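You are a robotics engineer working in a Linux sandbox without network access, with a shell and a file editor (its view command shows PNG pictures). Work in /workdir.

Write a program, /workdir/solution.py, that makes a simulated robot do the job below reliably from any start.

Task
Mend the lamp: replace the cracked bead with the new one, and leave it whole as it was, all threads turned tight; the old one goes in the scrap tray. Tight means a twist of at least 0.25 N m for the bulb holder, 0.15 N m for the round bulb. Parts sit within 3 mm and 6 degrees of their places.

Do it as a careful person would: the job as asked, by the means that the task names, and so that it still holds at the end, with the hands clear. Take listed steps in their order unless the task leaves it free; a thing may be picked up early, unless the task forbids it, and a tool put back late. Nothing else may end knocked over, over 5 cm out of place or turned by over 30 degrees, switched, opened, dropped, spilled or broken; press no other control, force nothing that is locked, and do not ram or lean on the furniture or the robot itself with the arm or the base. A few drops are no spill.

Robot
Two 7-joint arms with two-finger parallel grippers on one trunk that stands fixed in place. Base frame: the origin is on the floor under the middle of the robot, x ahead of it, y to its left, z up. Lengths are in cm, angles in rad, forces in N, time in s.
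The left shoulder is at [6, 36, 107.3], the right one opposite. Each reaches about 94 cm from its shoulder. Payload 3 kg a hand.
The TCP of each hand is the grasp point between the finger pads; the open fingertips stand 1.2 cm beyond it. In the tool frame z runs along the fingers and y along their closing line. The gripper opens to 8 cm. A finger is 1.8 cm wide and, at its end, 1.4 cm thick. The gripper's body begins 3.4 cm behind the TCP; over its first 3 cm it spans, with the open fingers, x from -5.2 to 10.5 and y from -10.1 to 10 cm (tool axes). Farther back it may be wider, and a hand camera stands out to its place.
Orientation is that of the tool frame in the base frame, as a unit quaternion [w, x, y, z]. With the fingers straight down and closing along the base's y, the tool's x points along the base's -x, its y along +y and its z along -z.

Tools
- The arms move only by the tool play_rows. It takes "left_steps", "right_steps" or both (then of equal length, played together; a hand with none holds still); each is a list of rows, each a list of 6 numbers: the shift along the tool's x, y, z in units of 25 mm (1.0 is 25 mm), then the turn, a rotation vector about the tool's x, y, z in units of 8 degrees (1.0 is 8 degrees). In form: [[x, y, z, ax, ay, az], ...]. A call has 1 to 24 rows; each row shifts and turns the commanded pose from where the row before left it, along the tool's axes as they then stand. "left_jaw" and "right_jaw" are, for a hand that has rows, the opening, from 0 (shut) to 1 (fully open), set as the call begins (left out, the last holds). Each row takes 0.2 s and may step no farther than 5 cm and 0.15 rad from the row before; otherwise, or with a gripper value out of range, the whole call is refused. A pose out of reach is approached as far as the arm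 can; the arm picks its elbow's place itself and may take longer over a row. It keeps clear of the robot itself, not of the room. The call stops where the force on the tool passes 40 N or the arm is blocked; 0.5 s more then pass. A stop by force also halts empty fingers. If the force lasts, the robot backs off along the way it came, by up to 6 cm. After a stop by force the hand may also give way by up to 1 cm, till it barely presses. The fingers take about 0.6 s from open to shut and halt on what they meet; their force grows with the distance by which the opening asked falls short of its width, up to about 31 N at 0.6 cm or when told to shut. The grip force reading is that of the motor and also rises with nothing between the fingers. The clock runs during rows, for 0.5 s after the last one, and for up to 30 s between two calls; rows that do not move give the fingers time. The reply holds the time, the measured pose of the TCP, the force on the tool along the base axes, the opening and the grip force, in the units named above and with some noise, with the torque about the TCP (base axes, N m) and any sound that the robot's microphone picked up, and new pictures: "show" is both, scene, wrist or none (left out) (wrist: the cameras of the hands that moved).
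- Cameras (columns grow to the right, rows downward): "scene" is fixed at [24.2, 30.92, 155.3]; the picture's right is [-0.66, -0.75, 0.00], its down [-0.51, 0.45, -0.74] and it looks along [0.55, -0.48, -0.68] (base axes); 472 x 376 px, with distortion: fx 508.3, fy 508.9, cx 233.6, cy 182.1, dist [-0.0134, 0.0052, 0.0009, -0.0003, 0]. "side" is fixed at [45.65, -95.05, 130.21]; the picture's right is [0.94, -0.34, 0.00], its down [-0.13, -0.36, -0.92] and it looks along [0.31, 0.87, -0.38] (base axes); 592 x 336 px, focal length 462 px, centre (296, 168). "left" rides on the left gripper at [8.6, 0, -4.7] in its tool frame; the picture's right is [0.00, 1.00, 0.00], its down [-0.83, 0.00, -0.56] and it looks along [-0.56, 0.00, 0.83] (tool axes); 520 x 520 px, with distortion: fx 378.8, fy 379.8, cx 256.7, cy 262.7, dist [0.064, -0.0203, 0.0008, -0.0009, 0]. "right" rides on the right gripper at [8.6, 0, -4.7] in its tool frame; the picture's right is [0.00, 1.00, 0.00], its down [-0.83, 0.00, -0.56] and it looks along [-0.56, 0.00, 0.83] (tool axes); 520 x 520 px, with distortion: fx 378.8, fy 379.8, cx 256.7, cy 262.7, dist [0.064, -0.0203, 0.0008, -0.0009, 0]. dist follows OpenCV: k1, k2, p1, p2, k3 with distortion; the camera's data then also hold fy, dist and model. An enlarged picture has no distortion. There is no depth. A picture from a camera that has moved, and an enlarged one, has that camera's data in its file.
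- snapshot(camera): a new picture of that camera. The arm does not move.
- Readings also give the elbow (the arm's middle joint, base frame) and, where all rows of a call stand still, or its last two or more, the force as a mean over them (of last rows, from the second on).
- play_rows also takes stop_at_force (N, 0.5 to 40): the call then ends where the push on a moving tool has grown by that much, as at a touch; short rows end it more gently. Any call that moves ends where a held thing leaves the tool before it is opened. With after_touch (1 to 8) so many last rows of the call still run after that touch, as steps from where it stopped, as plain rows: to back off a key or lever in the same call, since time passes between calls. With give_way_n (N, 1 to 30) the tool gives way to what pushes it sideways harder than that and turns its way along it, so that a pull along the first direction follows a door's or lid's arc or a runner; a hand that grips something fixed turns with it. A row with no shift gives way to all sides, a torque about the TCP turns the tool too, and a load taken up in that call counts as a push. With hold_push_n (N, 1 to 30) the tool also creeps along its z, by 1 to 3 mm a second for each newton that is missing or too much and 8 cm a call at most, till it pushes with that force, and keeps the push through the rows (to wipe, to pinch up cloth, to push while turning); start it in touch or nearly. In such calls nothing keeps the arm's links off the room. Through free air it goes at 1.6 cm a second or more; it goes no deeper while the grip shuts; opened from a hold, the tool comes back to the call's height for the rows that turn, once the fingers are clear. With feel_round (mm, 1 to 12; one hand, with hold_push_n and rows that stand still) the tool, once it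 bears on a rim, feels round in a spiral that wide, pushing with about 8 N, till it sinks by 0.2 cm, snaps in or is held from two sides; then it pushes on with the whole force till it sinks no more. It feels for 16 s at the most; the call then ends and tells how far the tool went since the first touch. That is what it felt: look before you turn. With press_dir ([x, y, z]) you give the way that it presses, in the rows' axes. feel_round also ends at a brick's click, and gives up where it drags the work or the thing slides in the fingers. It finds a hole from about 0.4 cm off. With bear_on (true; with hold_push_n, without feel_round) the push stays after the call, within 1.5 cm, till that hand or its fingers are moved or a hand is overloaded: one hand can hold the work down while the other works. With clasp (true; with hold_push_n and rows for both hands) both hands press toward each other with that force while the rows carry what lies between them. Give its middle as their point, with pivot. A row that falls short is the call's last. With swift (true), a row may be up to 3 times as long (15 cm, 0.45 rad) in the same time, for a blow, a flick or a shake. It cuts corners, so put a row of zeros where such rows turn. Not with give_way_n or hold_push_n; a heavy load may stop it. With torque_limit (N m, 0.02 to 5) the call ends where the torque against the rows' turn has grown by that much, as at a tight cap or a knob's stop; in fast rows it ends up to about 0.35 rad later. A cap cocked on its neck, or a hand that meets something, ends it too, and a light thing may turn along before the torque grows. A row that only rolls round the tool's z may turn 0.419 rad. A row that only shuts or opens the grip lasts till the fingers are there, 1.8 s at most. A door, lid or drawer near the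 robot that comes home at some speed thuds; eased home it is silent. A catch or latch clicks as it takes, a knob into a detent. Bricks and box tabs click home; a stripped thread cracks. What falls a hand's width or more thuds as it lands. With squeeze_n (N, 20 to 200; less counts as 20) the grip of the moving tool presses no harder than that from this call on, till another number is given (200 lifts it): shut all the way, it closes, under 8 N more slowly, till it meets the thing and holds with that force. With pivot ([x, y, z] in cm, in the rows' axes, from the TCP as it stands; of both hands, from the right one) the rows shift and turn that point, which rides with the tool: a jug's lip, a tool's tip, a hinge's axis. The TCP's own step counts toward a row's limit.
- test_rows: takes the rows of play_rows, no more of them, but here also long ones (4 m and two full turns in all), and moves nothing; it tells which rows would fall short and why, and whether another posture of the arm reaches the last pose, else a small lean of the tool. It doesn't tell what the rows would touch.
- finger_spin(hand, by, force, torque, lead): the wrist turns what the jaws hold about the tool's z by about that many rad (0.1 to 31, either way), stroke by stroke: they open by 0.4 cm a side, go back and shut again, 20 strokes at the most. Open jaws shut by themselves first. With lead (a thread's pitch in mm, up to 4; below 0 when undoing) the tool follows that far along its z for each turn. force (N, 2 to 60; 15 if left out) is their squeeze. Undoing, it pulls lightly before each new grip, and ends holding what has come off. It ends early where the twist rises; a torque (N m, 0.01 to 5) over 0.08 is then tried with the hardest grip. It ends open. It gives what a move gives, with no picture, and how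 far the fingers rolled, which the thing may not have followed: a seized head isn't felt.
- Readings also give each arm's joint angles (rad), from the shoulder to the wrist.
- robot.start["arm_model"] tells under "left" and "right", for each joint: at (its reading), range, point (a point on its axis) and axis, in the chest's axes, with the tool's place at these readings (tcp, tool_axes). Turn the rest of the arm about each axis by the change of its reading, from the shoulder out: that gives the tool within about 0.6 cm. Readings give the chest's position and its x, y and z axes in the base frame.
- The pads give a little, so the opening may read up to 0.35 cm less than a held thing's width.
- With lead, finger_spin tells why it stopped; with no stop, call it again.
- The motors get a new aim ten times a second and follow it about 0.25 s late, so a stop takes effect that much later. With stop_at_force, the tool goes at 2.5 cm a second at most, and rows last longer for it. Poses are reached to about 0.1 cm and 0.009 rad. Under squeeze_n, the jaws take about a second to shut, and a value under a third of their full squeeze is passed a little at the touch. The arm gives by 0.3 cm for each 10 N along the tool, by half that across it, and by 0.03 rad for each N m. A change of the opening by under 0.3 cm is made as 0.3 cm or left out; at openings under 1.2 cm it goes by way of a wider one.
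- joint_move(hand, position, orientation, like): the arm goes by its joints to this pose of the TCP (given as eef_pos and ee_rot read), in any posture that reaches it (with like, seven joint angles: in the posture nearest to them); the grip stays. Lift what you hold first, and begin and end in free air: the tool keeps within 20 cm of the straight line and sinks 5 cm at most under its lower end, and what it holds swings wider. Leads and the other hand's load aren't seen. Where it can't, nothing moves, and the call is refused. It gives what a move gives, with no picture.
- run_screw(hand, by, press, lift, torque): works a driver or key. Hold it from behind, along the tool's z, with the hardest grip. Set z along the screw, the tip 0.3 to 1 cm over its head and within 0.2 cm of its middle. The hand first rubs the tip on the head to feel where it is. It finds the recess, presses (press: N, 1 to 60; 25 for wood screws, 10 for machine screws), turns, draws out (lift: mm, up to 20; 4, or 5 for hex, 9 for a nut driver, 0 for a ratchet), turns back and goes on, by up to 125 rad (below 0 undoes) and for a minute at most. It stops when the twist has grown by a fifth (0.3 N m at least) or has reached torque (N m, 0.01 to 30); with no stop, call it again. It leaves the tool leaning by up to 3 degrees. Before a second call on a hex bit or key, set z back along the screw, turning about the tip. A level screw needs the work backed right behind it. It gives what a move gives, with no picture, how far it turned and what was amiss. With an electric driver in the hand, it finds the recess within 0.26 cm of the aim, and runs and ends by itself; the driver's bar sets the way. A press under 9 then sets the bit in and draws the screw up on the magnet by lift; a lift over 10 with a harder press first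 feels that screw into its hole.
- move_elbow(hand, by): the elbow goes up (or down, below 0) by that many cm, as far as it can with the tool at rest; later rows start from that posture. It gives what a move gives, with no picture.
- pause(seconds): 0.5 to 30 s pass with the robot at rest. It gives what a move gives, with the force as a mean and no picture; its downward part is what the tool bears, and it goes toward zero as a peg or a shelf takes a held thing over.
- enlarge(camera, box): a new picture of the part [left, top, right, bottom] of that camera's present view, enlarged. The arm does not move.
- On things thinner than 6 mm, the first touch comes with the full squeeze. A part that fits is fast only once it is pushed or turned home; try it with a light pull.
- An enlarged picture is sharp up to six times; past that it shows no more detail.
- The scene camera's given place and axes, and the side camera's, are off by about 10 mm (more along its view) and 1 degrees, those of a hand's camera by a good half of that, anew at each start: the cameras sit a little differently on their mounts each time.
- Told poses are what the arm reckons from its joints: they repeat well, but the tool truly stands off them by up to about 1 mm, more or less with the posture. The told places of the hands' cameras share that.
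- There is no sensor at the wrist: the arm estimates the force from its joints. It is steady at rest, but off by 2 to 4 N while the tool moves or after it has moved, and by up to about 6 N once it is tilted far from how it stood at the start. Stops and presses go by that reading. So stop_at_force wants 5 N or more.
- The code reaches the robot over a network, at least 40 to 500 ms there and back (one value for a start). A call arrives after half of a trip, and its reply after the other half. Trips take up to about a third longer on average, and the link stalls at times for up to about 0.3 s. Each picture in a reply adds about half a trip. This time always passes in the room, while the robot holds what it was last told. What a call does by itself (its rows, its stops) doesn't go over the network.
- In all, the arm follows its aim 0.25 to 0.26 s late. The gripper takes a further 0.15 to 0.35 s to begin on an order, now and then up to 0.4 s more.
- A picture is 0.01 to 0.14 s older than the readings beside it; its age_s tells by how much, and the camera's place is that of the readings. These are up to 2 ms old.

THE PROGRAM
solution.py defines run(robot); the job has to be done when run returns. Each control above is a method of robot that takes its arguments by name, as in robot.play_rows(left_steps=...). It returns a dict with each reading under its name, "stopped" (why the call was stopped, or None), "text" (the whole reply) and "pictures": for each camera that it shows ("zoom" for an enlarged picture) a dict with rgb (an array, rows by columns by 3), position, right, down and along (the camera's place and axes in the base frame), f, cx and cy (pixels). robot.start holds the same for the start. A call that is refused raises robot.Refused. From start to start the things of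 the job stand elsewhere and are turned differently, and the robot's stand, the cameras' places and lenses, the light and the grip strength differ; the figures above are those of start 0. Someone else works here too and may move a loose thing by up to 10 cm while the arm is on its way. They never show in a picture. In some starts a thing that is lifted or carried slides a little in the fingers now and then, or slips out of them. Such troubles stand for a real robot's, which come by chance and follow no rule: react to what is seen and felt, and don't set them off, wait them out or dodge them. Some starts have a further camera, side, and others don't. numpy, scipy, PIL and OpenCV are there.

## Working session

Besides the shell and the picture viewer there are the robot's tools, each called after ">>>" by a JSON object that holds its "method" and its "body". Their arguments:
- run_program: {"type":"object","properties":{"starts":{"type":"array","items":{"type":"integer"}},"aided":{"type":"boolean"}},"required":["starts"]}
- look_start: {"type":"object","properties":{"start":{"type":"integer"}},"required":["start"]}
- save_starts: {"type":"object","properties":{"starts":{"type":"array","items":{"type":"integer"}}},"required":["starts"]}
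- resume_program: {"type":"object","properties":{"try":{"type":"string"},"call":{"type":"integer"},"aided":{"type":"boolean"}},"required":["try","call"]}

Start 0 reads:
time: 0.0
left_eef_pos: [33.42, 2.86, 117.2]
left_ee_rot: [-0.001, 0.0, 1.0, 0.0]
left_wrist_force: [0.0, 0.0, 0.1]
left_moment: [-0.01, 0.0, 0.0]
left_width: 8.0
left_grip_force: 0.1
left_joint angles: [0.696, -0.415, 0.155, 2.234, 0.065, 1.319, 0.82]
left_elbow: [1.11, 38.4, 139.5]
right_eef_pos: [47.68, -39.12, 119.29]
right_ee_rot: [0.0, 0.0, 1.0, 0.0]
right_wrist_force: [0.1, 0.1, 0.1]
right_moment: [-0.02, 0.0, 0.0]
right_width: 8.0
right_grip_force: 0.2
right_joint angles: [-0.037, -0.449, -0.031, 2.215, -0.014, 1.375, -0.063]
right_elbow: [-0.32, -36.01, 139.31]
chest position: [0.0, 0.0, 107.31]
chest axes: [[1.0, 0.0, 0.0], [0.0, 1.0, 0.0], [0.0, 0.0, 1.0]]
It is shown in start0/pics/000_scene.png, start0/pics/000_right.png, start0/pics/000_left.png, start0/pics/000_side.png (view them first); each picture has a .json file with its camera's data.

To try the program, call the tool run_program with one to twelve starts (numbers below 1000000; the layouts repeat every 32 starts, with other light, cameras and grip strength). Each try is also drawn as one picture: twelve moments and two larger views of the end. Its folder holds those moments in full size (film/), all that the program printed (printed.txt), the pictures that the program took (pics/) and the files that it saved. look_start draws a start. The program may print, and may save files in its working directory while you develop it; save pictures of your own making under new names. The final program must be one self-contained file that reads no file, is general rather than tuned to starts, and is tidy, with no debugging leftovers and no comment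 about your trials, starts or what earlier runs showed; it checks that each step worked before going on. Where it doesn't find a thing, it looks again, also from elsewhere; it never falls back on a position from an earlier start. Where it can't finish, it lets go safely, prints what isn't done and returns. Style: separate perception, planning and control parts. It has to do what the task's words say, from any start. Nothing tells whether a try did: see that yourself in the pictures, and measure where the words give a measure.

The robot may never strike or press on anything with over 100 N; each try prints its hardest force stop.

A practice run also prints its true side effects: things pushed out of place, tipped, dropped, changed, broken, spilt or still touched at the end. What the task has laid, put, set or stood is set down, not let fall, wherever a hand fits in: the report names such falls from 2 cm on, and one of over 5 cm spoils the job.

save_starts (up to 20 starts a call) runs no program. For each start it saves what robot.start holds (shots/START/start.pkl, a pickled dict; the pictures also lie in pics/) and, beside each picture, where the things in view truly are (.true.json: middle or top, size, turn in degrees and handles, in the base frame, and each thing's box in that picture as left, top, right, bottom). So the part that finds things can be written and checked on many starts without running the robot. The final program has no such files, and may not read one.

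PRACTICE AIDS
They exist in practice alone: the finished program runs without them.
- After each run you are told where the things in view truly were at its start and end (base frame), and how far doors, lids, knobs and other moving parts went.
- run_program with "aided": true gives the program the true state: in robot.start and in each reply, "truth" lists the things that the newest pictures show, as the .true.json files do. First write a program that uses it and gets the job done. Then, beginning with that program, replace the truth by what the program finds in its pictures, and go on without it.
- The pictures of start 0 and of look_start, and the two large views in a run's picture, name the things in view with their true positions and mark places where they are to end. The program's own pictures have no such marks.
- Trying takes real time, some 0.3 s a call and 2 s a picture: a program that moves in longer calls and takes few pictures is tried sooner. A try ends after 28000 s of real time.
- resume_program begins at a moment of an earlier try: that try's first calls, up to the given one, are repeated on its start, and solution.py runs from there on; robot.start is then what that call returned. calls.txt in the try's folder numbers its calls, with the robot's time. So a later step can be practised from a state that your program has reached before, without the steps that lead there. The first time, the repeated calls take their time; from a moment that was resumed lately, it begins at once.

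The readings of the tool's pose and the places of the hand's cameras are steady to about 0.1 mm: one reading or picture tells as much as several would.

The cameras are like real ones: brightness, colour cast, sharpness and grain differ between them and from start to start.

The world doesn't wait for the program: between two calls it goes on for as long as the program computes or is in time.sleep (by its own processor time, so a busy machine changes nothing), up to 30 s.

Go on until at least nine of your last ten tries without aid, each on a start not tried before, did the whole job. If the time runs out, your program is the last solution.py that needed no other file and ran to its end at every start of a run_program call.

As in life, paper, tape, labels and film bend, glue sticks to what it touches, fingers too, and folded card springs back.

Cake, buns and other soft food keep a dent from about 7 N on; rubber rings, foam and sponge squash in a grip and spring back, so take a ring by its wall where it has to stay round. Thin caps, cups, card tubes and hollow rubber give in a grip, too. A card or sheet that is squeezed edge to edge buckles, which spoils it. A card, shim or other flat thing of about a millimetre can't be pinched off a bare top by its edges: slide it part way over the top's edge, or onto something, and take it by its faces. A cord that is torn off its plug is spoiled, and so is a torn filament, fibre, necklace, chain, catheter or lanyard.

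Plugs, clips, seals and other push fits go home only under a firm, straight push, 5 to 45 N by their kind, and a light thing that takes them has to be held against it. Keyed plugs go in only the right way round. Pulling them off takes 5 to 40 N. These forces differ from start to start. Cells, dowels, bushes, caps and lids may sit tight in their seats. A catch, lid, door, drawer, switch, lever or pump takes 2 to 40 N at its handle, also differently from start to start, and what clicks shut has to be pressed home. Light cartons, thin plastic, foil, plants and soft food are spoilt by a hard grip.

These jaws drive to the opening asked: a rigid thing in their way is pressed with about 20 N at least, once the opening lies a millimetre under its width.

```bash
cd /workdir; ls -laR . | head -50; for f in start0/pics/*.json; do echo $f; cat $f; echo; done; nproc; free -g; python3 -c "import sys,numpy,scipy,cv2,PIL;print(sys.version,numpy.__version__,scipy.__version__,cv2.__version__,PIL.__version__)"; pip list 2>/dev/null
```

```text
.:
total 16
drwxr-xr-x  4 agent agent 4096 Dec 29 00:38 .
drwxr-xr-x 22 root  root  4096 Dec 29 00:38 ..
drwxr-xr-x  2 agent agent 4096 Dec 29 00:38 pics
drwxr-xr-x  3 agent agent 4096 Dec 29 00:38 start0

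./pics:
total 8
drwxr-xr-x 2 agent agent 4096 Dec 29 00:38 .
drwxr-xr-x 4 agent agent 4096 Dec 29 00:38 ..

./start0:
total 12
drwxr-xr-x 3 agent agent 4096 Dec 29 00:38 .
drwxr-xr-x 4 agent agent 4096 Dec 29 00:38 ..
drwxr-xr-x 2 agent agent 4096 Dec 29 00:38 pics

./start0/pics:
total 1332
drwxr-xr-x 2 agent agent   4096 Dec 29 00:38 .
drwxr-xr-x 3 agent agent   4096 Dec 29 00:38 ..
-rw-r--r-- 1 agent agent    271 Jan  1  1970 000_left.json
-rw-r--r-- 1 agent agent 313695 Jan  1  1970 000_left.png
-rw-r--r-- 1 agent agent    272 Jan  1  1970 000_right.json
-rw-r--r-- 1 agent agent 358365 Jan  1  1970 000_right.png
-rw-r--r-- 1 agent agent    274 Jan  1  1970 000_scene.json
-rw-r--r-- 1 agent agent 300951 Jan  1  1970 000_scene.png
-rw-r--r-- 1 agent agent    197 Jan  1  1970 000_side.json
-rw-r--r-- 1 agent agent 356408 Jan  1  1970 000_side.png
start0/pics/000_left.json
{"position": [24.85, 2.91, 121.92], "right": [0.002, 1.0, -0.0005], "down": [0.8269, -0.0014, 0.5624], "along": [0.5624, -0.0015, -0.8269], "f": 378.8, "cx": 256.7, "cy": 262.7, "fy": 379.8, "dist": [0.064, -0.0203, 0.0008, -0.0009, 0], "model": "radial", "age_s": 0.032}
start0/pics/000_right.json
{"position": [39.11, -39.23, 124.01], "right": [0.0016, 1.0, -0.0011], "down": [0.8265, -0.0007, 0.563], "along": [0.563, -0.0019, -0.8265], "f": 378.8, "cx": 256.7, "cy": 262.7, "fy": 379.8, "dist": [0.064, -0.0203, 0.0008, -0.0009, 0], "model": "radial", "age_s": 0.039}
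start0/pics/000_scene.json
{"position": [24.2, 30.92, 155.3], "right": [-0.6587, -0.7524, 0.0], "down": [-0.5098, 0.4463, -0.7355], "along": [0.5534, -0.4844, -0.6775], "f": 508.3, "cx": 233.6, "cy": 182.1, "fy": 508.9, "dist": [-0.0134, 0.0052, 0.0009, -0.0003, 0], "model": "radial", "age_s": 0.086}
start0/pics/000_side.json
{"position": [45.65, -95.05, 130.21], "right": [0.9406, -0.3396, 0.0], "down": [-0.1302, -0.3607, -0.9236], "along": [0.3136, 0.8687, -0.3835], "f": 461.6, "cx": 296.0, "cy": 168.0, "age_s": 0.069}
2
               total        used        free      shared  buff/cache   available
Mem:               3           0           3           0           0           3
Swap:              0           0           0
3.13.15 (main, Aug  5 2026, 12:25:43) [GCC 15.3.0] 2.3.5 1.16.1 4.12.0 12.3.0
```

View /workdir/start0/pics/000_scene.png

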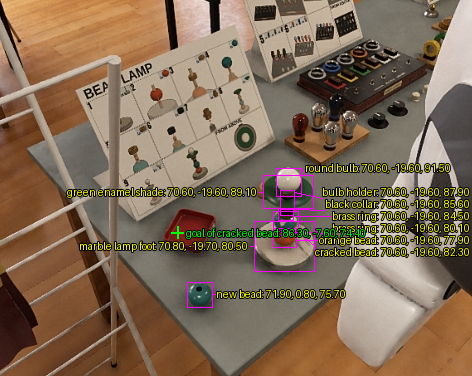

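View /workdir/start0/pics/000_right.png

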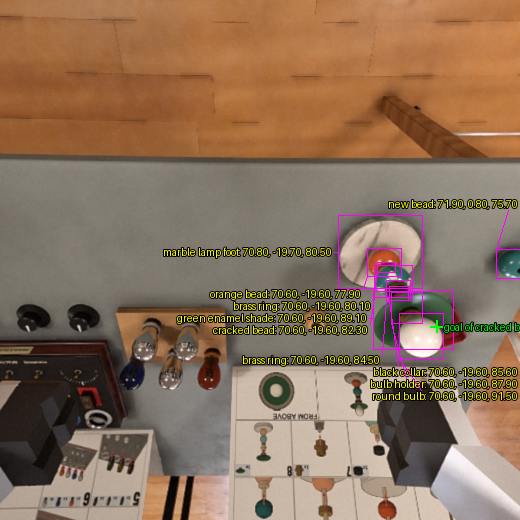

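View /workdir/start0/pics/000_left.png

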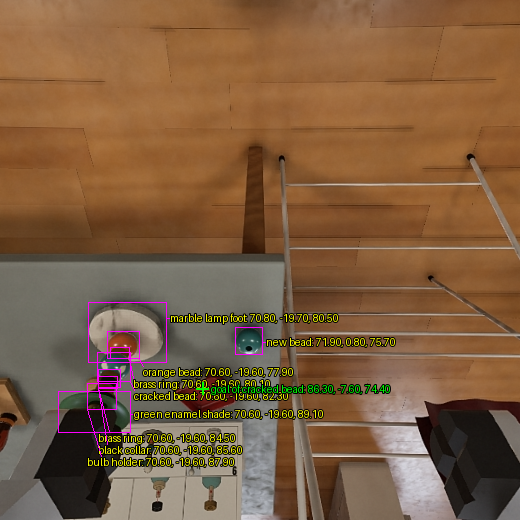

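View /workdir/start0/pics/000_side.png

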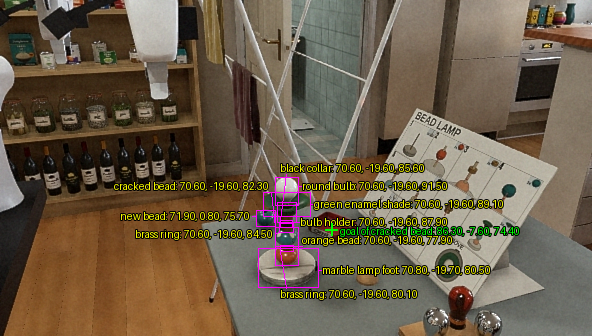

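>>> {"method": "save_starts", "body": {"starts": [0,1,2,3,4,5,6,7,8,9,10,11,12,13,14,15,16,17,18,19]}}

```text
shots/0: start.pkl, pics/000_scene.true.json, pics/000_right.true.json, pics/000_left.true.json, pics/000_side.true.json
shots/1: start.pkl, pics/000_scene.true.json, pics/000_right.true.json, pics/000_left.true.json, pics/000_side.true.json
shots/2: start.pkl, pics/000_scene.true.json, pics/000_right.true.json, pics/000_left.true.json, pics/000_side.true.json
shots/3: start.pkl, pics/000_scene.true.json, pics/000_right.true.json, pics/000_left.true.json, pics/000_side.true.json
shots/4: start.pkl, pics/000_scene.true.json, pics/000_right.true.json, pics/000_left.true.json, pics/000_side.true.json
shots/5: start.pkl, pics/000_scene.true.json, pics/000_right.true.json, pics/000_left.true.json, pics/000_side.true.json
shots/6: start.pkl, pics/000_scene.true.json, pics/000_right.true.json, pics/000_left.true.json, pics/000_side.true.json
shots/7: start.pkl, pics/000_scene.true.json, pics/000_right.true.json, pics/000_left.true.json, pics/000_side.true.json
shots/8: start.pkl, pics/000_scene.true.json, pics/000_right.true.json, pics/000_left.true.json, pics/000_side.true.json
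shots/9: start.pkl, pics/000_scene.true.json, pics/000_right.true.json, pics/000_left.true.json, pics/000_side.true.json
shots/10: start.pkl, pics/000_scene.true.json, pics/000_right.true.json, pics/000_left.true.json, pics/000_side.true.json
shots/11: start.pkl, pics/000_scene.true.json, pics/000_right.true.json, pics/000_left.true.json, pics/000_side.true.json
shots/12: start.pkl, pics/000_scene.true.json, pics/000_right.true.json, pics/000_left.true.json, pics/000_side.true.json
shots/13: start.pkl, pics/000_scene.true.json, pics/000_right.true.json, pics/000_left.true.json, pics/000_side.true.json
shots/14: start.pkl, pics/000_scene.true.json, pics/000_right.true.json, pics/000_left.true.json, pics/000_side.true.json
shots/15: start.pkl, pics/000_scene.true.json, pics/000_right.true.json, pics/000_left.true.json, pics/000_side.true.json
shots/16: start.pkl, pics/000_scene.true.json, pics/000_right.true.json, pics/000_left.true.json, pics/000_side.true.json
shots/17: start.pkl, pics/000_scene.true.json, pics/000_right.true.json, pics/000_left.true.json, pics/000_side.true.json
shots/18: start.pkl, pics/000_scene.true.json, pics/000_right.true.json, pics/000_left.true.json, pics/000_side.true.json
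shots/19: start.pkl, pics/000_scene.true.json, pics/000_right.true.json, pics/000_left.true.json, pics/000_side.true.json
```

>>> {"method": "save_starts", "body": {"starts": [20,21,22,23,24,25,26,27,28,29,30,31]}}

```text
shots/20: start.pkl, pics/000_scene.true.json, pics/000_right.true.json, pics/000_left.true.json, pics/000_side.true.json
shots/21: start.pkl, pics/000_scene.true.json, pics/000_right.true.json, pics/000_left.true.json, pics/000_side.true.json
shots/22: start.pkl, pics/000_scene.true.json, pics/000_right.true.json, pics/000_left.true.json, pics/000_side.true.json
shots/23: start.pkl, pics/000_scene.true.json, pics/000_right.true.json, pics/000_left.true.json, pics/000_side.true.json
shots/24: start.pkl, pics/000_scene.true.json, pics/000_right.true.json, pics/000_left.true.json, pics/000_side.true.json
shots/25: start.pkl, pics/000_scene.true.json, pics/000_right.true.json, pics/000_left.true.json, pics/000_side.true.json
shots/26: start.pkl, pics/000_scene.true.json, pics/000_right.true.json, pics/000_left.true.json, pics/000_side.true.json
shots/27: start.pkl, pics/000_scene.true.json, pics/000_right.true.json, pics/000_left.true.json, pics/000_side.true.json
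shots/28: start.pkl, pics/000_scene.true.json, pics/000_right.true.json, pics/000_left.true.json, pics/000_side.true.json
shots/29: start.pkl, pics/000_scene.true.json, pics/000_right.true.json, pics/000_left.true.json, pics/000_side.true.json
shots/30: start.pkl, pics/000_scene.true.json, pics/000_right.true.json, pics/000_left.true.json, pics/000_side.true.json
shots/31: start.pkl, pics/000_scene.true.json, pics/000_right.true.json, pics/000_left.true.json, pics/000_side.true.json
```

```bash
cd /workdir; ls shots/0 shots/0/pics shots/1/pics; cat shots/0/pics/000_scene.true.json; echo; python3 -c "
import pickle,numpy as np
s=pickle.load(open('shots/0/start.pkl','rb'))
for k,v in s.items():
    if k=='pictures':
        for c,p in v.items():
            print(c,{a:(b.shape if a=='rgb' else b) for a,b in p.items()})
    else: print(k,repr(v))
"
```

```text
shots/0:
pics
start.pkl

shots/0/pics:
000_left.json
000_left.png
000_left.true.json
000_right.json
000_right.png
000_right.true.json
000_scene.json
000_scene.png
000_scene.true.json
000_side.json
000_side.png
000_side.true.json

shots/1/pics:
000_left.json
000_left.png
000_left.true.json
000_right.json
000_right.png
000_right.true.json
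000_scene.json
000_scene.png
000_scene.true.json
000_side.json
000_side.png
000_side.true.json
{"time_s": 0.0, "things": [{"name": "marble lamp foot", "centre": [70.8, -19.7, 80.5], "size": [12.0, 12.4, 13.1], "yaw": -109.0, "tilt": 0, "foot_top_z": [74.0, 87.1], "box": [254, 221, 314, 271]}, {"name": "orange bead", "centre": [70.6, -19.6, 77.9], "size": [4.6, 4.6, 3.4], "yaw": -109.0, "tilt": 0, "foot_top_z": [76.2, 79.6], "box": [273, 228, 296, 247]}, {"name": "brass ring", "centre": [70.6, -19.6, 80.1], "size": [2.8, 2.7, 1.0], "yaw": -109.0, "tilt": 0, "foot_top_z": [79.6, 80.6], "box": [278, 230, 292, 235]}, {"name": "new bead", "centre": [71.9, 0.8, 75.7], "size": [4.6, 4.6, 3.4], "yaw": 101.0, "tilt": 0, "foot_top_z": [74.0, 77.4], "box": [187, 282, 212, 307]}, {"name": "brass ring", "centre": [70.6, -19.6, 84.5], "size": [2.8, 2.7, 1.0], "yaw": -109.0, "tilt": 0, "foot_top_z": [84.0, 85.0], "box": [278, 208, 293, 220]}, {"name": "black collar", "centre": [70.6, -19.6, 85.6], "size": [2.4, 2.3, 1.2], "yaw": -109.0, "tilt": 0, "foot_top_z": [85.0, 86.2], "box": [280, 209, 293, 215]}, {"name": "green enamel shade", "centre": [70.6, -19.6, 89.1], "size": [9.2, 9.0, 2.4], "yaw": -109.0, "tilt": 0, "foot_top_z": [87.9, 90.3], "box": [263, 175, 313, 208]}, {"name": "bulb holder", "centre": [70.6, -19.6, 87.9], "size": [3.8, 3.8, 3.4], "yaw": -109.0, "tilt": 0, "foot_top_z": [86.2, 89.6], "box": [280, 190, 294, 211]}, {"name": "round bulb", "centre": [70.6, -19.6, 91.5], "size": [4.5, 4.5, 6.9], "yaw": -109.0, "tilt": 0, "foot_top_z": [88.1, 95.0], "box": [276, 168, 301, 196]}, {"name": "cracked bead", "centre": [70.6, -19.6, 82.3], "size": [4.6, 4.6, 3.4], "yaw": -109.0, "tilt": 0, "foot_top_z": [80.6, 84.0], "box": [273, 211, 298, 232]}, {"name": "scrap", "top": [86.3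, -7.6, 74.4], "size": [8.9, 7.9], "yaw": -60.0}]}
stopped None
text 'time: 0.0\nleft_eef_pos: [33.42, 2.86, 117.2]\nleft_ee_rot: [-0.001, 0.0, 1.0, 0.0]\nleft_wrist_force: [0.0, 0.0, 0.1]\nleft_moment: [-0.01, 0.0, 0.0]\nleft_width: 8.0\nleft_grip_force: 0.1\nleft_joint angles: [0.696, -0.415, 0.155, 2.234, 0.065, 1.319, 0.82]\nleft_elbow: [1.11, 38.4, 139.5]\nright_eef_pos: [47.68, -39.12, 119.29]\nright_ee_rot: [0.0, 0.0, 1.0, 0.0]\nright_wrist_force: [0.1, 0.1, 0.1]\nright_moment: [-0.02, 0.0, 0.0]\nright_width: 8.0\nright_grip_force: 0.2\nright_joint angles: [-0.037, -0.449, -0.031, 2.215, -0.014, 1.375, -0.063]\nright_elbow: [-0.32, -36.01, 139.31]\nchest position: [0.0, 0.0, 107.31]\nchest axes: [[1.0, 0.0, 0.0], [0.0, 1.0, 0.0], [0.0, 0.0, 1.0]]'
time 0.0
left_eef_pos [33.42, 2.86, 117.2]
left_ee_rot [-0.001, 0.0, 1.0, 0.0]
left_wrist_force [0.0, 0.0, 0.1]
left_moment [-0.01, 0.0, 0.0]
left_width 8.0
left_grip_force 0.1
left_joint angles [0.696, -0.415, 0.155, 2.234, 0.065, 1.319, 0.82]
left_elbow [1.11, 38.4, 139.5]
right_eef_pos [47.68, -39.12, 119.29]
right_ee_rot [0.0, 0.0, 1.0, 0.0]
right_wrist_force [0.1, 0.1, 0.1]
right_moment [-0.02, 0.0, 0.0]
right_width 8.0
right_grip_force 0.2
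right_joint angles [-0.037, -0.449, -0.031, 2.215, -0.014, 1.375, -0.063]
right_elbow [-0.32, -36.01, 139.31]
chest position [0.0, 0.0, 107.31]
chest axes [[1.0, 0.0, 0.0], [0.0, 1.0, 0.0], [0.0, 0.0, 1.0]]
scene {'position': array([ 24.2 ,  30.92, 155.3 ]), 'right': array([-0.6587, -0.7524,  0.    ]), 'down': array([-0.5098,  0.4463, -0.7355]), 'along': array([ 0.5534, -0.4844, -0.6775]), 'f': 508.3, 'cx': 233.6, 'cy': 182.1, 'fy': 508.9, 'dist': array([-0.0134,  0.0052,  0.0009, -0.0003,  0.    ]), 'model': 'radial', 'age_s': 0.086, 'rgb': (376, 472, 3)}
right {'position': array([ 39.11, -39.23, 124.01]), 'right': array([ 0.0016,  1.    , -0.0011]), 'down': array([ 8.265e-01, -7.000e-04,  5.630e-01]), 'along': array([ 0.563 , -0.0019, -0.8265]), 'f': 378.8, 'cx': 256.7, 'cy': 262.7, 'fy': 379.8, 'dist': array([ 0.064 , -0.0203,  0.0008, -0.0009,  0.    ]), 'model': 'radial', 'age_s': 0.039, 'rgb': (520, 520, 3)}
left {'position': array([ 24.85,   2.91, 121.92]), 'right': array([ 2.e-03,  1.e+00, -5.e-04]), 'down': array([ 0.8269, -0.0014,  0.5624]), 'along': array([ 0.5624, -0.0015, -0.8269]), 'f': 378.8, 'cx': 256.7, 'cy': 262.7, 'fy': 379.8, 'dist': array([ 0.064 , -0.0203,  0.0008, -0.0009,  0.    ]), 'model': 'radial', 'age_s': 0.032, 'rgb': (520, 520, 3)}
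side {'position': array([ 45.65, -95.05, 130.21]), 'right': array([ 0.9406, -0.3396,  0.    ]), 'down': array([-0.1302, -0.3607, -0.9236]), 'along': array([ 0.3136,  0.8687, -0.3835]), 'f': 461.6, 'cx': 296.0, 'cy': 168.0, 'age_s': 0.069, 'rgb': (336, 592, 3)}
arm_model {'left': {'at': [0.69586, -0.41486, 0.15499, 2.23385, 0.06458, 1.31964, 0.821], 'range': [[-2.86234, 2.86234], [-1.72788, 1.72788], [-2.86234, 2.86234], [0.10472, 3.03687], [-2.86234, 2.86234], [-0.57596, 3.12414], [-3.64774, 2.07694]], 'point': [[6.0, 36.0, 0.0], [6.0, 36.0, 0.0], [-3.77, 44.16, 28.92], [1.13, 38.4, 32.21], [27.46, 9.3, 30.59], [27.46, 9.3, 30.59], [33.44, 2.86, 19.88]], 'axis': [[0.0, 0.0, -1.0], [0.6411, 0.7675, 0.0], [0.3093, -0.2584, -0.9152], [0.7419, 0.6677, 0.0622], [-0.6593, 0.7093, 0.2496], [0.7324, 0.6809, -0.0003], [0.0009, -0.0006, 1.0]], 'slides': [False, False, False, False, False, False, False], 'tcp': [33.43, 2.87, 9.88], 'tool_axes': [[-1.0, 0.0008, 0.0009], [0.0008, 1.0, 0.0006], [-0.0009, 0.0006, -1.0]]}, 'right': {'at': [-0.037, -0.44907, -0.03124, 2.215, -0.01396, 1.37532, -0.06196], 'range': [[-2.86234, 2.86234], [-1.72788, 1.72788], [-2.86234, 2.86234], [0.10472, 3.03687], [-2.86234, 2.86234], [-0.57596, 3.12414], [-3.64774, 2.07694]], 'point': [[6.0, -36.0, 0.0], [6.0, -36.0, 0.0], [-7.71, -35.49, 28.47], [-0.3, -36.03, 32.05], [38.89, -38.59, 32.69], [38.89, -38.59, 32.69], [47.68, -39.14, 21.99]], 'axis': [[0.0, 0.0, 1.0], [0.037, 0.9993, 0.0], [-0.4338, 0.016, 0.9009], [0.0651, 0.9978, 0.0136], [0.9791, -0.0613, -0.1941], [0.0624, 0.9981, -0.0001], [0.0002, -0.0001, -1.0]], 'slides': [False, False, False, False, False, False, False], 'tcp': [47.68, -39.14, 11.99], 'tool_axes': [[-1.0, 0.0005, -0.0002], [0.0005, 1.0, -0.0001], [0.0002, -0.0001, -1.0]]}}
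```

```bash
cd /workdir; cat > tools_summary.py <<'E'
import json,glob,pickle
for s in range(32):
    th={}
    for f in glob.glob(f'shots/{s}/pics/*.true.json'):
        for t in json.load(open(f))['things']:
            c=t.get('centre',t.get('top'))
            th[(t['name'],tuple(c))]=t
    st=pickle.load(open(f'shots/{s}/start.pkl','rb'))
    print('START',s,list(st['pictures']),st['left_eef_pos'],st['right_eef_pos'],st['chest position'], st['pictures']['scene']['position'])
    lamp=[t for t in th.values() if t['name'] not in('scrap','new bead')]
    lamp.sort(key=lambda t:t.get('foot_top_z',[0])[0])
    print('   lamp at',lamp[1]['centre'][:2],lamp[1]['yaw'],' | '.join(f"{t['name']} {t['size'][0]} {t['foot_top_z']}" for t in lamp))
    for t in th.values():
        if t['name'] in('scrap','new bead'): print('   ',t['name'],t.get('centre',t.get('top')),t['size'],t['yaw'])
E
python3 tools_summary.py
```

```text
START 0 ['scene', 'right', 'left', 'side'] [33.42, 2.86, 117.2] [47.68, -39.12, 119.29] [0.0, 0.0, 107.31] [ 24.2   30.92 155.3 ]
   lamp at [70.6, -19.6] -109.0 marble lamp foot 12.0 [74.0, 87.1] | orange bead 4.6 [76.2, 79.6] | brass ring 2.8 [79.6, 80.6] | cracked bead 4.6 [80.6, 84.0] | brass ring 2.8 [84.0, 85.0] | black collar 2.4 [85.0, 86.2] | bulb holder 3.8 [86.2, 89.6] | green enamel shade 9.2 [87.9, 90.3] | round bulb 4.5 [88.1, 95.0]
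    new bead [71.9, 0.8, 75.7] [4.6, 4.6, 3.4] 101.0
    scrap [86.3, -7.6, 74.4] [8.9, 7.9] -60.0
START 1 ['scene', 'right', 'left', 'side'] [44.78, 18.7, 112.3] [57.45, -14.15, 111.44] [0.0, 0.02, 107.3] [ 35.94  94.4  148.39]Traceback (most recent call last):
  File "/workdir/tools_summary.py", line 12, in <module>
    print('   lamp at',lamp[1]['centre'][:2],lamp[1]['yaw'],' | '.join(f"{t['name']} {t['size'][0]} {t['foot_top_z']}" for t in lamp))
                                                            ~~~~~~~~~~^^^^^^^^^^^^^^^^^^^^^^^^^^^^^^^^^^^^^^^^^^^^^^^^^^^^^^^^^^^^^^^
  File "/workdir/tools_summary.py", line 12, in <genexpr>
    print('   lamp at',lamp[1]['centre'][:2],lamp[1]['yaw'],' | '.join(f"{t['name']} {t['size'][0]} {t['foot_top_z']}" for t in lamp))
                                                                                      ~^^^^^^^^
KeyError: 'size'
```

```bash
cd /workdir; cat shots/1/pics/000_scene.true.json; echo; sed -i "s/{t\['size'\]\[0\]} {t\['foot_top_z'\]}/{t.get('size',[0])[0]} {t.get('foot_top_z')}/" tools_summary.py; python3 tools_summary.py
```

```text
{"time_s": 0.0, "things": [{"name": "marble lamp foot", "centre": [68.6, 3.4, 80.5], "size": [12.0, 12.4, 13.1], "yaw": -100.0, "tilt": 0, "foot_top_z": [74.0, 87.1], "box": [214, 231, 266, 268]}, {"name": "orange bead", "centre": [68.4, 3.5, 77.9], "size": [4.6, 4.6, 3.4], "yaw": -100.0, "tilt": 0, "foot_top_z": [76.2, 79.6], "box": [230, 231, 250, 248]}, {"name": "brass ring", "centre": [68.4, 3.5, 80.1], "size": [2.8, 2.7, 1.0], "yaw": -100.0, "tilt": 0, "foot_top_z": [79.6, 80.6], "box": [234, 231, 246, 236]}, {"name": "new bead", "centre": [60.5, 16.6, 75.7], "size": [4.6, 4.6, 3.4], "yaw": 178.0, "tilt": 0, "foot_top_z": [74.0, 77.4], "box": [244, 279, 266, 300]}, {"name":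 "brass ring", "centre": [68.4, 3.5, 84.5], "size": [2.8, 2.7, 1.0], "yaw": -100.0, "tilt": 0, "foot_top_z": [84.0, 85.0], "box": [234, 212, 246, 220]}, {"name": "black collar", "centre": [68.4, 3.5, 85.6], "size": [2.4, 2.3, 1.2], "yaw": -100.0, "tilt": 0, "foot_top_z": [85.0, 86.2], "box": [234, 210, 245, 216]}, {"name": "green enamel shade", "centre": [68.4, 3.5, 89.1], "size": [9.2, 9.0, 2.4], "yaw": -100.0, "tilt": 0, "foot_top_z": [87.9, 90.3], "box": [219, 185, 260, 207]}, {"name": "bulb holder", "centre": [68.4, 3.5, 87.9], "size": [3.8, 3.8, 3.4], "yaw": -100.0, "tilt": 0, "foot_top_z": [86.2, 89.6], "box": [231, 194, 249, 212]}, {"name": "round bulb", "centre": [68.4, 3.5, 91.5], "size": [4.5, 4.5, 6.9], "yaw": -100.0, "tilt": 0, "foot_top_z": [88.1, 95.0], "box": [229, 173, 250, 198]}, {"name": "cracked bead", "centre": [68.4, 3.5, 82.3], "size": [4.6, 4.6, 3.4], "yaw": -100.0, "tilt": 0, "foot_top_z": [80.6, 84.0], "box": [229, 216, 250, 232]}, {"name": "scrap", "top": [82.4, 12.7, 74.4], "size": [8.9, 7.9], "yaw": -86.0}, {"name": "drying tea towel", "centre": [63.9, 54.8, 118.6], "corners": [[64.5, 66.3, 128.0], [63.1, 66.4, 127.7], [63.7, 42.9, 109.3], [64.6, 43.4, 111.3]], "top_z": 129.5, "own_corners": [[64.4, 43.9, 106.8], [64.6, 65.9, 108.5], [63.3, 64.8, 107.4], [63.7, 42.9, 109.3]], "lies_open": 0.06, "box": [26, 81, 177, 351]}, {"name": "bulb stand", "centre": [80.0, -13.0, 75.0], "size": [4.4, 4.4, 2.0], "yaw": -90.0, "tilt": 0, "foot_top_z": [74.0, 76.0], "box": [212, 199, 228, 212]}, {"name": "silver valve", "centre": [80.2, -34.7, 79.1], "size": [4.0, 4.0, 8.7], "yaw": -90.0, "tilt": 0, "foot_top_z": [74.8, 83.5], "box": [239, 143, 252, 169]}]}
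START 0 ['scene', 'right', 'left', 'side'] [33.42, 2.86, 117.2] [47.68, -39.12, 119.29] [0.0, 0.0, 107.31] [ 24.2   30.92 155.3 ]
   lamp at [70.6, -19.6] -109.0 marble lamp foot 12.0 [74.0, 87.1] | orange bead 4.6 [76.2, 79.6] | brass ring 2.8 [79.6, 80.6] | cracked bead 4.6 [80.6, 84.0] | brass ring 2.8 [84.0, 85.0] | black collar 2.4 [85.0, 86.2] | bulb holder 3.8 [86.2, 89.6] | green enamel shade 9.2 [87.9, 90.3] | round bulb 4.5 [88.1, 95.0]
    new bead [71.9, 0.8, 75.7] [4.6, 4.6, 3.4] 101.0
    scrap [86.3, -7.6, 74.4] [8.9, 7.9] -60.0
START 1 ['scene', 'right', 'left', 'side'] [44.78, 18.7, 112.3] [57.45, -14.15, 111.44] [0.0, 0.02, 107.3] [ 35.94  94.4  148.39]
   lamp at [68.6, 3.4] -100.0 drying tea towel 0 None | marble lamp foot 12.0 [74.0, 87.1] | bulb stand 4.4 [74.0, 76.0] | silver valve 4.0 [74.8, 83.5] | orange bead 4.6 [76.2, 79.6] | brass ring 2.8 [79.6, 80.6] | cracked bead 4.6 [80.6, 84.0] | brass ring 2.8 [84.0, 85.0] | black collar 2.4 [85.0, 86.2] | bulb holder 3.8 [86.2, 89.6] | green enamel shade 9.2 [87.9, 90.3] | round bulb 4.5 [88.1, 95.0]
    new bead [60.5, 16.6, 75.7] [4.6, 4.6, 3.4] 178.0
    scrap [82.4, 12.7, 74.4] [8.9, 7.9] -86.0
START 2 ['scene', 'right', 'left', 'side'] [54.34, 15.32, 110.87] [44.57, -26.73, 118.66] [-0.02, -0.0, 107.32] [ 27.01  77.96 167.77]Traceback (most recent call last):
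  File "/workdir/tools_summary.py", line 12, in <module>
    print('   lamp at',lamp[1]['centre'][:2],lamp[1]['yaw'],' | '.join(f"{t['name']} {t.get('size',[0])[0]} {t.get('foot_top_z')}" for t in lamp))
                                             ~~~~~~~^^^^^^^
KeyError: 'yaw'
```

```bash
cd /workdir; cat > tools_summary.py <<'E'
import json,glob,pickle
L=['marble lamp foot','orange bead','brass ring','cracked bead','black collar','bulb holder','green enamel shade','round bulb']
for s in range(32):
    th={}
    for f in glob.glob(f'shots/{s}/pics/*.true.json'):
        for t in json.load(open(f))['things']:
            c=t.get('centre',t.get('top'))
            th[(t['name'],tuple(c))]=t
    st=pickle.load(open(f'shots/{s}/start.pkl','rb'))
    print('S',s,'side' in st['pictures'],'L',st['left_eef_pos'],'R',st['right_eef_pos'],'cam', st['pictures']['scene']['position'])
    lamp=[t for t in th.values() if t['name'] in L]
    lamp.sort(key=lambda t:t.get('foot_top_z',[0])[0])
    print('   lamp',lamp[1]['centre'][:2],lamp[1]['yaw'],' '.join(f"{t['name'].split()[0][:3]}{t['foot_top_z'][0]}" for t in lamp), [(t['name'],t.get('centre',t.get('top')),t.get('yaw')) for t in th.values() if t['name'] in('scrap','new bead')])
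    o=[(t['name'],t.get('centre',t.get('top'))) for t in th.values() if t['name'] not in L+['scrap','new bead']]
    if o: print('      other',o)
E
python3 tools_summary.py
```

```text
S 0 True L [33.42, 2.86, 117.2] R [47.68, -39.12, 119.29] cam [ 24.2   30.92 155.3 ]
   lamp [70.6, -19.6] -109.0 mar74.0 ora76.2 bra79.6 cra80.6 bra84.0 bla85.0 bul86.2 gre87.9 rou88.1 [('new bead', [71.9, 0.8, 75.7], 101.0), ('scrap', [86.3, -7.6, 74.4], -60.0)]
S 1 True L [44.78, 18.7, 112.3] R [57.45, -14.15, 111.44] cam [ 35.94  94.4  148.39]
   lamp [68.4, 3.5] -100.0 mar74.0 ora76.2 bra79.6 cra80.6 bra84.0 bla85.0 bul86.2 gre87.9 rou88.1 [('new bead', [60.5, 16.6, 75.7], 178.0), ('scrap', [82.4, 12.7, 74.4], -86.0)]
      other [('drying tea towel', [63.9, 54.8, 118.6]), ('bulb stand', [80.0, -13.0, 75.0]), ('silver valve', [80.2, -34.7, 79.1])]
S 2 True L [54.34, 15.32, 110.87] R [44.57, -26.73, 118.66] cam [ 27.01  77.96 167.77]
   lamp [78.4, -6.8] -77.0 mar74.0 ora76.2 bra79.6 cra80.6 bra84.0 bla85.0 bul86.2 gre87.9 rou88.1 [('new bead', [58.1, 6.2, 75.7], -109.0), ('scrap', [74.3, 8.0, 74.4], 114.0)]
      other [('drying tea towel', [63.9, 49.8, 118.6]), ('drying tea towel', [72.0, 49.1, 95.2]), ('scrap tray', [74.3, 8.0, 75.1])]
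S 3 True L [63.09, 2.62, 115.66] R [45.31, -29.73, 108.79] cam [ 38.65  42.09 140.98]
   lamp [76.5, -24.4] -94.0 mar74.0 ora76.2 bra79.6 cra80.6 bra84.0 bla85.0 bul86.2 gre87.9 rou88.1 [('new bead', [68.8, -11.5, 75.7], 173.0), ('scrap', [86.2, -6.7, 74.4], -73.0)]
      other [('drying tea towel', [73.9, 34.8, 118.6]), ('drying tea towel', [82.0, 34.1, 95.2])]
S 4 True L [47.58, 9.73, 117.39] R [48.63, -40.76, 110.53] cam [ 56.34 -77.53 152.43]
   lamp [63.9, -18.5] -104.0 mar74.0 ora76.2 bra79.6 cra80.6 bra84.0 bla85.0 bul86.2 gre87.9 rou88.1 [('new bead', [83.8, -25.6, 75.7], 141.0), ('scrap', [81.5, -14.3, 74.4], 76.0)]
      other [('drying tea towel', [63.9, 34.8, 118.6]), ('drying tea towel', [72.0, 34.1, 95.2])]
S 5 True L [47.49, 9.75, 116.47] R [43.36, -30.61, 113.49] cam [  7.01  67.65 153.97]
   lamp [79.9, -11.2] -107.0 mar74.0 ora76.2 bra79.6 cra80.6 bra84.0 bla85.0 bul86.2 gre87.9 rou88.1 [('new bead', [65.2, -7.8, 75.7], -94.0), ('scrap', [79.7, 3.1, 74.4], -94.0)]
      other [('drying tea towel', [63.9, 44.8, 118.6])]
S 6 True L [40.74, 5.16, 110.97] R [45.66, -39.02, 118.33] cam [ 44.07  50.81 135.39]
   lamp [73.8, -18.9] -87.0 mar74.0 ora76.2 bra79.6 cra80.6 bra84.0 bla85.0 bul86.2 gre87.9 rou88.1 [('new bead', [70.9, -6.6, 75.7], 109.0), ('scrap', [86.9, -6.2, 74.4], -90.0)]
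S 7 True L [59.36, 19.12, 114.06] R [43.28, -29.38, 113.75] cam [  12.97 -119.55  191.12]
   lamp [69.3, -11.4] -57.0 mar74.0 ora76.2 bra79.6 cra80.6 bra84.0 bla85.0 bul86.2 gre87.9 rou88.1 [('new bead', [82.5, -11.7, 75.7], -119.0), ('scrap', [87.2, -0.6, 74.4], 44.0)]
      other [('drying tea towel', [68.9, 44.8, 118.6]), ('drying tea towel', [77.0, 44.1, 95.2])]
S 8 True L [55.14, 11.09, 112.57] R [59.48, -33.42, 111.87] cam [  62.19 -100.81  162.33]
   lamp [71.9, -12.8] -98.0 mar74.0 ora76.2 bra79.6 cra80.6 bra84.0 bla85.0 bul86.2 gre87.9 rou88.1 [('new bead', [76.2, 13.7, 75.7], -172.0), ('scrap', [87.0, -3.3, 74.4], -116.0)]
      other [('drying tea towel', [68.9, 49.8, 118.6]), ('silver valve', [85.2, -39.7, 79.1]), ('silver valve', [85.2, -46.3, 79.1])]
S 9 True L [53.16, 3.5, 117.88] R [40.69, -48.57, 117.05] cam [ 54.94  38.31 156.36]
   lamp [67.8, -30.3] -75.0 mar74.0 ora76.2 bra79.6 cra80.6 bra84.0 bla85.0 bul86.2 gre87.9 rou88.1 [('new bead', [72.5, -18.3, 75.7], -115.0), ('scrap', [83.1, -14.7, 74.4], -99.0)]
      other [('drying tea towel', [63.9, 34.8, 118.6]), ('drying tea towel', [72.0, 34.1, 95.2])]
S 10 True L [61.98, 12.33, 117.56] R [60.05, -32.44, 110.07] cam [ 62.06  80.6  164.74]
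   lamp [72.2, -13.4] -60.0 mar74.0 ora76.2 bra79.6 cra80.6 bra84.0 bla85.0 bul86.2 gre87.9 rou88.1 [('new bead', [68.9, 4.3, 75.7], 5.0), ('scrap', [86.7, 2.9, 74.4], -85.0)]
      other [('drying tea towel', [68.9, 44.8, 118.6]), ('silver valve', [85.2, -44.7, 79.1]), ('drying tea towel', [77.0, 44.1, 95.2]), ('silver valve', [85.2, -51.3, 79.1]), ('bulb stand', [85.0, -23.0, 75.0])]
S 11 True L [33.36, 3.61, 114.21] R [56.43, -40.89, 111.49] cam [ 50.58  52.06 139.8 ]
   lamp [63.4, -15.4] -122.0 mar74.0 ora76.2 bra79.6 cra80.6 bra84.0 bla85.0 bul86.2 gre87.9 rou88.1 [('new bead', [78.0, 3.7, 75.7], -45.0), ('scrap', [79.7, -8.6, 74.4], 99.0)]
      other [('silver valve', [80.2, -44.7, 79.1]), ('silver valve', [80.2, -51.3, 79.1]), ('orange valve', [87.4, -41.4, 79.1])]
S 12 True L [46.15, 14.94, 113.23] R [61.24, -31.58, 112.53] cam [ 18.03  61.39 171.96]
   lamp [76.3, -7.1] -91.0 mar74.0 ora76.2 bra79.6 cra80.6 bra84.0 bla85.0 bul86.2 gre87.9 rou88.1 [('new bead', [65.0, 10.9, 75.7], -110.0), ('scrap', [78.3, 6.4, 74.4], 84.0)]
      other [('silver valve', [80.2, -39.7, 79.1]), ('drying tea towel', [63.9, 49.8, 118.6]), ('silver valve', [80.2, -46.3, 79.1]), ('orange valve', [87.4, -36.4, 79.1]), ('silver valve', [87.4, -43.0, 79.1])]
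S 13 True L [59.87, 9.07, 116.16] R [51.07, -44.3, 115.47] cam [130.61 -52.21 142.17]
   lamp [70.8, -17.4] -80.0 mar74.0 ora76.2 bra79.6 cra80.6 bra84.0 bla85.0 bul86.2 gre87.9 rou88.1 [('new bead', [71.8, -4.9, 75.7], -137.0), ('scrap', [84.3, -13.3, 74.4], -95.0)]
      other [('drying tea towel', [68.9, 34.8, 118.6]), ('drying tea towel', [77.0, 34.1, 95.2])]
S 14 True L [47.11, 11.76, 112.18] R [44.88, -28.2, 119.16] cam [  30.99 -123.31  117.65]
   lamp [65.1, -13.0] -93.0 mar74.0 ora76.2 bra79.6 cra80.6 bra84.0 bla85.0 bul86.2 gre87.9 rou88.1 [('new bead', [83.2, -24.6, 75.7], -174.0), ('scrap', [81.2, -14.3, 74.4], -112.0)]
      other [('drying tea towel', [63.9, 34.8, 118.6]), ('drying tea towel', [72.0, 34.1, 95.2])]
S 15 True L [56.56, 19.25, 113.17] R [47.2, -29.2, 116.33] cam [ 50.2  -94.34 170.03]
   lamp [69.5, -12.4] -69.0 mar74.0 ora76.2 bra79.6 cra80.6 bra84.0 bla85.0 bul86.2 gre87.9 rou88.1 [('new bead', [85.7, -2.4, 75.7], -162.0), ('scrap', [69.0, 3.8, 74.4], 103.0)]
      other [('drying tea towel', [68.9, 44.8, 118.6]), ('drying tea towel', [77.0, 44.1, 95.2]), ('scrap tray', [69.0, 3.8, 75.1])]
S 16 True L [50.69, 21.4, 115.1] R [60.43, -28.67, 117.05] cam [ 18.   -90.53 152.04]
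   lamp [77.2, -5.3] -88.0 mar74.0 ora76.2 bra79.6 cra80.6 bra84.0 bla85.0 bul86.2 gre87.9 rou88.1 [('new bead', [75.6, 9.4, 75.7], 139.0), ('scrap', [86.7, 9.4, 74.4], 7.0)]
      other [('drying tea towel', [68.9, 49.8, 118.6]), ('drying tea towel', [77.0, 49.1, 95.2])]
S 17 True L [33.32, 4.24, 116.78] R [43.55, -36.52, 116.63] cam [ 12.53  63.64 170.85]
   lamp [68.1, -15.3] -69.0 mar74.0 ora76.2 bra79.6 cra80.6 bra84.0 bla85.0 bul86.2 gre87.9 rou88.1 [('new bead', [68.4, 0.2, 75.7], 160.0), ('scrap', [82.8, -7.7, 74.4], -93.0)]
S 18 True L [55.68, 3.28, 111.83] R [42.08, -35.7, 111.4] cam [ 52.43  51.3  136.88]
   lamp [70.2, -21.0] -99.0 mar74.0 ora76.2 bra79.6 cra80.6 bra84.0 bla85.0 bul86.2 gre87.9 rou88.1 [('new bead', [71.4, -4.4, 75.7], -36.0), ('scrap', [88.5, -13.2, 74.4], 144.0)]
      other [('drying tea towel', [68.9, 34.8, 118.6]), ('drying tea towel', [77.0, 34.1, 95.2])]
S 19 True L [51.33, 20.83, 110.84] R [57.0, -26.51, 116.4] cam [ 48.41  45.62 153.15]
   lamp [75.4, -8.0] -93.0 mar74.0 ora76.2 bra79.6 cra80.6 bra84.0 bla85.0 bul86.2 gre87.9 rou88.1 [('new bead', [59.9, 12.3, 75.7], 86.0), ('scrap', [76.6, 7.6, 74.4], 7.0)]
      other [('drying tea towel', [63.9, 49.8, 118.6]), ('drying tea towel', [72.0, 49.1, 95.2])]
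S 20 True L [52.46, 20.36, 111.14] R [53.46, -25.7, 117.52] cam [ 15.3  -81.55 158.36]
   lamp [67.0, -1.2] -58.0 mar74.0 ora76.2 bra79.6 cra80.6 bra84.0 bla85.0 bul86.2 gre87.9 rou88.1 [('new bead', [81.1, 14.7, 75.7], -180.0), ('scrap', [83.2, 1.9, 74.4], -97.0)]
      other [('drying tea towel', [63.9, 54.8, 118.6]), ('drying tea towel', [72.0, 54.1, 95.2])]
S 21 True L [33.34, 4.21, 112.45] R [48.86, -47.49, 116.01] cam [ 40.5   47.98 143.3 ]
   lamp [71.5, -23.0] -113.0 mar74.0 ora76.2 bra79.6 cra80.6 bra84.0 bla85.0 bul86.2 gre87.9 rou88.1 [('new bead', [67.9, -0.1, 75.7], -159.0), ('scrap', [86.6, -7.9, 74.4], 11.0)]
S 22 True L [55.15, 16.3, 119.18] R [64.07, -24.82, 117.8] cam [127.32  76.21 216.45]
   lamp [72.1, -4.4] -87.0 mar74.0 ora76.2 bra79.6 cra80.6 bra84.0 bla85.0 bul86.2 gre87.9 rou88.1 [('new bead', [67.0, 9.9, 75.7], 175.0), ('scrap', [88.2, 0.6, 74.4], 15.0)]
      other [('drying tea towel', [68.9, 49.8, 118.6])]
S 23 True L [51.93, 10.24, 111.59] R [42.69, -39.09, 109.4] cam [ 51.29  47.63 147.09]
   lamp [73.4, -22.8] -91.0 mar74.0 ora76.2 bra79.6 cra80.6 bra84.0 bla85.0 bul86.2 gre87.9 rou88.1 [('new bead', [62.7, -6.8, 75.7], 136.0), ('scrap', [79.6, -6.8, 74.4], -122.0)]
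      other [('drying tea towel', [63.9, 34.8, 118.6]), ('drying tea towel', [72.0, 34.1, 95.2])]
S 24 True L [45.15, 17.85, 113.8] R [53.4, -33.0, 112.65] cam [ 34.01  76.24 169.6 ]
   lamp [67.1, -9.8] -102.0 mar74.0 ora76.2 bra79.6 cra80.6 bra84.0 bla85.0 bul86.2 gre87.9 rou88.1 [('new bead', [86.1, 5.0, 75.7], 174.0), ('scrap', [69.4, 9.6, 74.4], 4.0)]
      other [('drying tea towel', [63.9, 49.8, 118.6]), ('silver valve', [80.2, -39.7, 79.1]), ('silver valve', [80.2, -46.3, 79.1])]
S 25 True L [55.68, 22.37, 114.11] R [61.13, -19.26, 115.4] cam [135.35  14.53 189.27]
   lamp [62.7, 4.3] -115.0 mar74.0 ora76.2 bra79.6 cra80.6 bra84.0 bla85.0 bul86.2 gre87.9 rou88.1 [('new bead', [79.8, 12.2, 75.7], -67.0), ('scrap', [86.3, -1.9, 74.4], -79.0)]
      other [('drying tea towel', [63.9, 54.8, 118.6]), ('drying tea towel', [72.0, 54.1, 95.2]), ('silver valve', [80.2, -34.7, 79.1])]
S 26 True L [44.21, 19.97, 110.43] R [52.83, -22.56, 111.46] cam [ 51.33  52.02 152.1 ]
   lamp [67.6, -2.9] -105.0 mar74.0 ora76.2 bra79.6 cra80.6 bra84.0 bla85.0 bul86.2 gre87.9 rou88.1 [('new bead', [69.3, 14.8, 75.7], 113.0), ('scrap', [83.3, 10.0, 74.4], -56.0)]
      other [('drying tea towel', [63.9, 54.8, 118.6]), ('silver valve', [80.2, -34.7, 79.1])]
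S 27 True L [49.99, 22.48, 117.17] R [60.27, -20.34, 110.23] cam [ 35.36  59.94 138.01]
   lamp [69.4, 1.9] -84.0 mar74.0 ora76.2 bra79.6 cra80.6 bra84.0 bla85.0 bul86.2 gre87.9 rou88.1 [('new bead', [89.5, 11.1, 75.7], -5.0), ('scrap', [85.6, 0.6, 74.4], -100.0)]
      other [('drying tea towel', [68.9, 49.8, 118.6]), ('bulb stand', [85.0, -18.0, 75.0]), ('drying tea towel', [77.0, 49.1, 95.2]), ('silver valve', [85.2, -39.7, 79.1])]
S 28 True L [47.2, 11.2, 119.24] R [41.89, -35.73, 110.16] cam [ 13.1   48.99 111.3 ]
   lamp [66.3, -16.8] -84.0 mar74.0 ora76.2 bra79.6 cra80.6 bra84.0 bla85.0 bul86.2 gre87.9 rou88.1 [('new bead', [74.2, -2.6, 75.7], 128.0), ('scrap', [81.1, -13.2, 74.4], -89.0)]
      other [('drying tea towel', [63.9, 39.8, 118.6]), ('drying tea towel', [72.0, 39.1, 95.2])]
S 29 True L [47.25, 11.07, 110.79] R [42.36, -29.36, 115.55] cam [ 29.7  -81.82 182.68]
   lamp [69.4, -18.2] -92.0 mar74.0 ora76.2 bra79.6 cra80.6 bra84.0 bla85.0 bul86.2 gre87.9 rou88.1 [('new bead', [64.5, -2.7, 75.7], -162.0), ('scrap', [77.9, -4.9, 74.4], 0.0)]
      other [('drying tea towel', [63.9, 39.8, 118.6]), ('drying tea towel', [72.0, 39.1, 95.2])]
S 30 True L [54.72, 22.27, 114.72] R [44.13, -26.46, 110.93] cam [ 87.02  46.66 157.91]
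   lamp [68.8, -8.0] -106.0 mar74.0 ora76.2 bra79.6 cra80.6 bra84.0 bla85.0 bul86.2 gre87.9 rou88.1 [('new bead', [64.9, 4.9, 75.7], -178.0), ('scrap', [83.1, -1.9, 74.4], -86.0)]
      other [('drying tea towel', [63.9, 44.8, 118.6]), ('drying tea towel', [72.0, 44.1, 95.2])]
S 31 True L [52.54, 26.98, 118.71] R [63.25, -25.68, 113.49] cam [ -1.72 100.37 194.41]
   lamp [68.8, 1.7] -82.0 mar74.0 ora76.2 bra79.6 cra80.6 bra84.0 bla85.0 bul86.2 gre87.9 rou88.1 [('new bead', [86.9, -2.7, 75.7], 156.0), ('scrap', [89.9, 14.5, 74.4], -86.0)]
      other [('drying tea towel', [68.9, 54.8, 118.6]), ('silver valve', [85.2, -34.7, 79.1]), ('drying tea towel', [77.0, 54.1, 95.2]), ('silver valve', [85.2, -41.3, 79.1])]
```

```bash
cd /workdir; mkdir -p view; cat > montage.py <<'E'
import sys,cv2,numpy as np
def montage(files,out,cols,size=None,labels=None):
    ims=[cv2.imread(f) if isinstance(f,str) else f for f in files]
    if size: ims=[cv2.resize(i,size,interpolation=cv2.INTER_AREA) for i in ims]
    h=max(i.shape[0] for i in ims);w=max(i.shape[1] for i in ims)
    rows=(len(ims)+cols-1)//cols
    M=np.zeros((rows*h,cols*w,3),np.uint8)
    for k,i in enumerate(ims):
        r,c=divmod(k,cols);M[r*h:r*h+i.shape[0],c*w:c*w+i.shape[1]]=i
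        if labels: cv2.putText(M,str(labels[k]),(c*w+4,r*h+18),0,0.55,(0,255,255),2)
    cv2.imwrite(out,M)
E
python3 -c "
from montage import *
montage([f'shots/{s}/pics/000_scene.png' for s in range(12)],'view/a.png',4,labels=range(12))
im=cv2.imread('shots/0/pics/000_scene.png')
cv2.imwrite('view/b.png',cv2.resize(im[40:320,60:340],None,fx=4,fy=4,interpolation=cv2.INTER_CUBIC))
"
```

```text
(no output)
```

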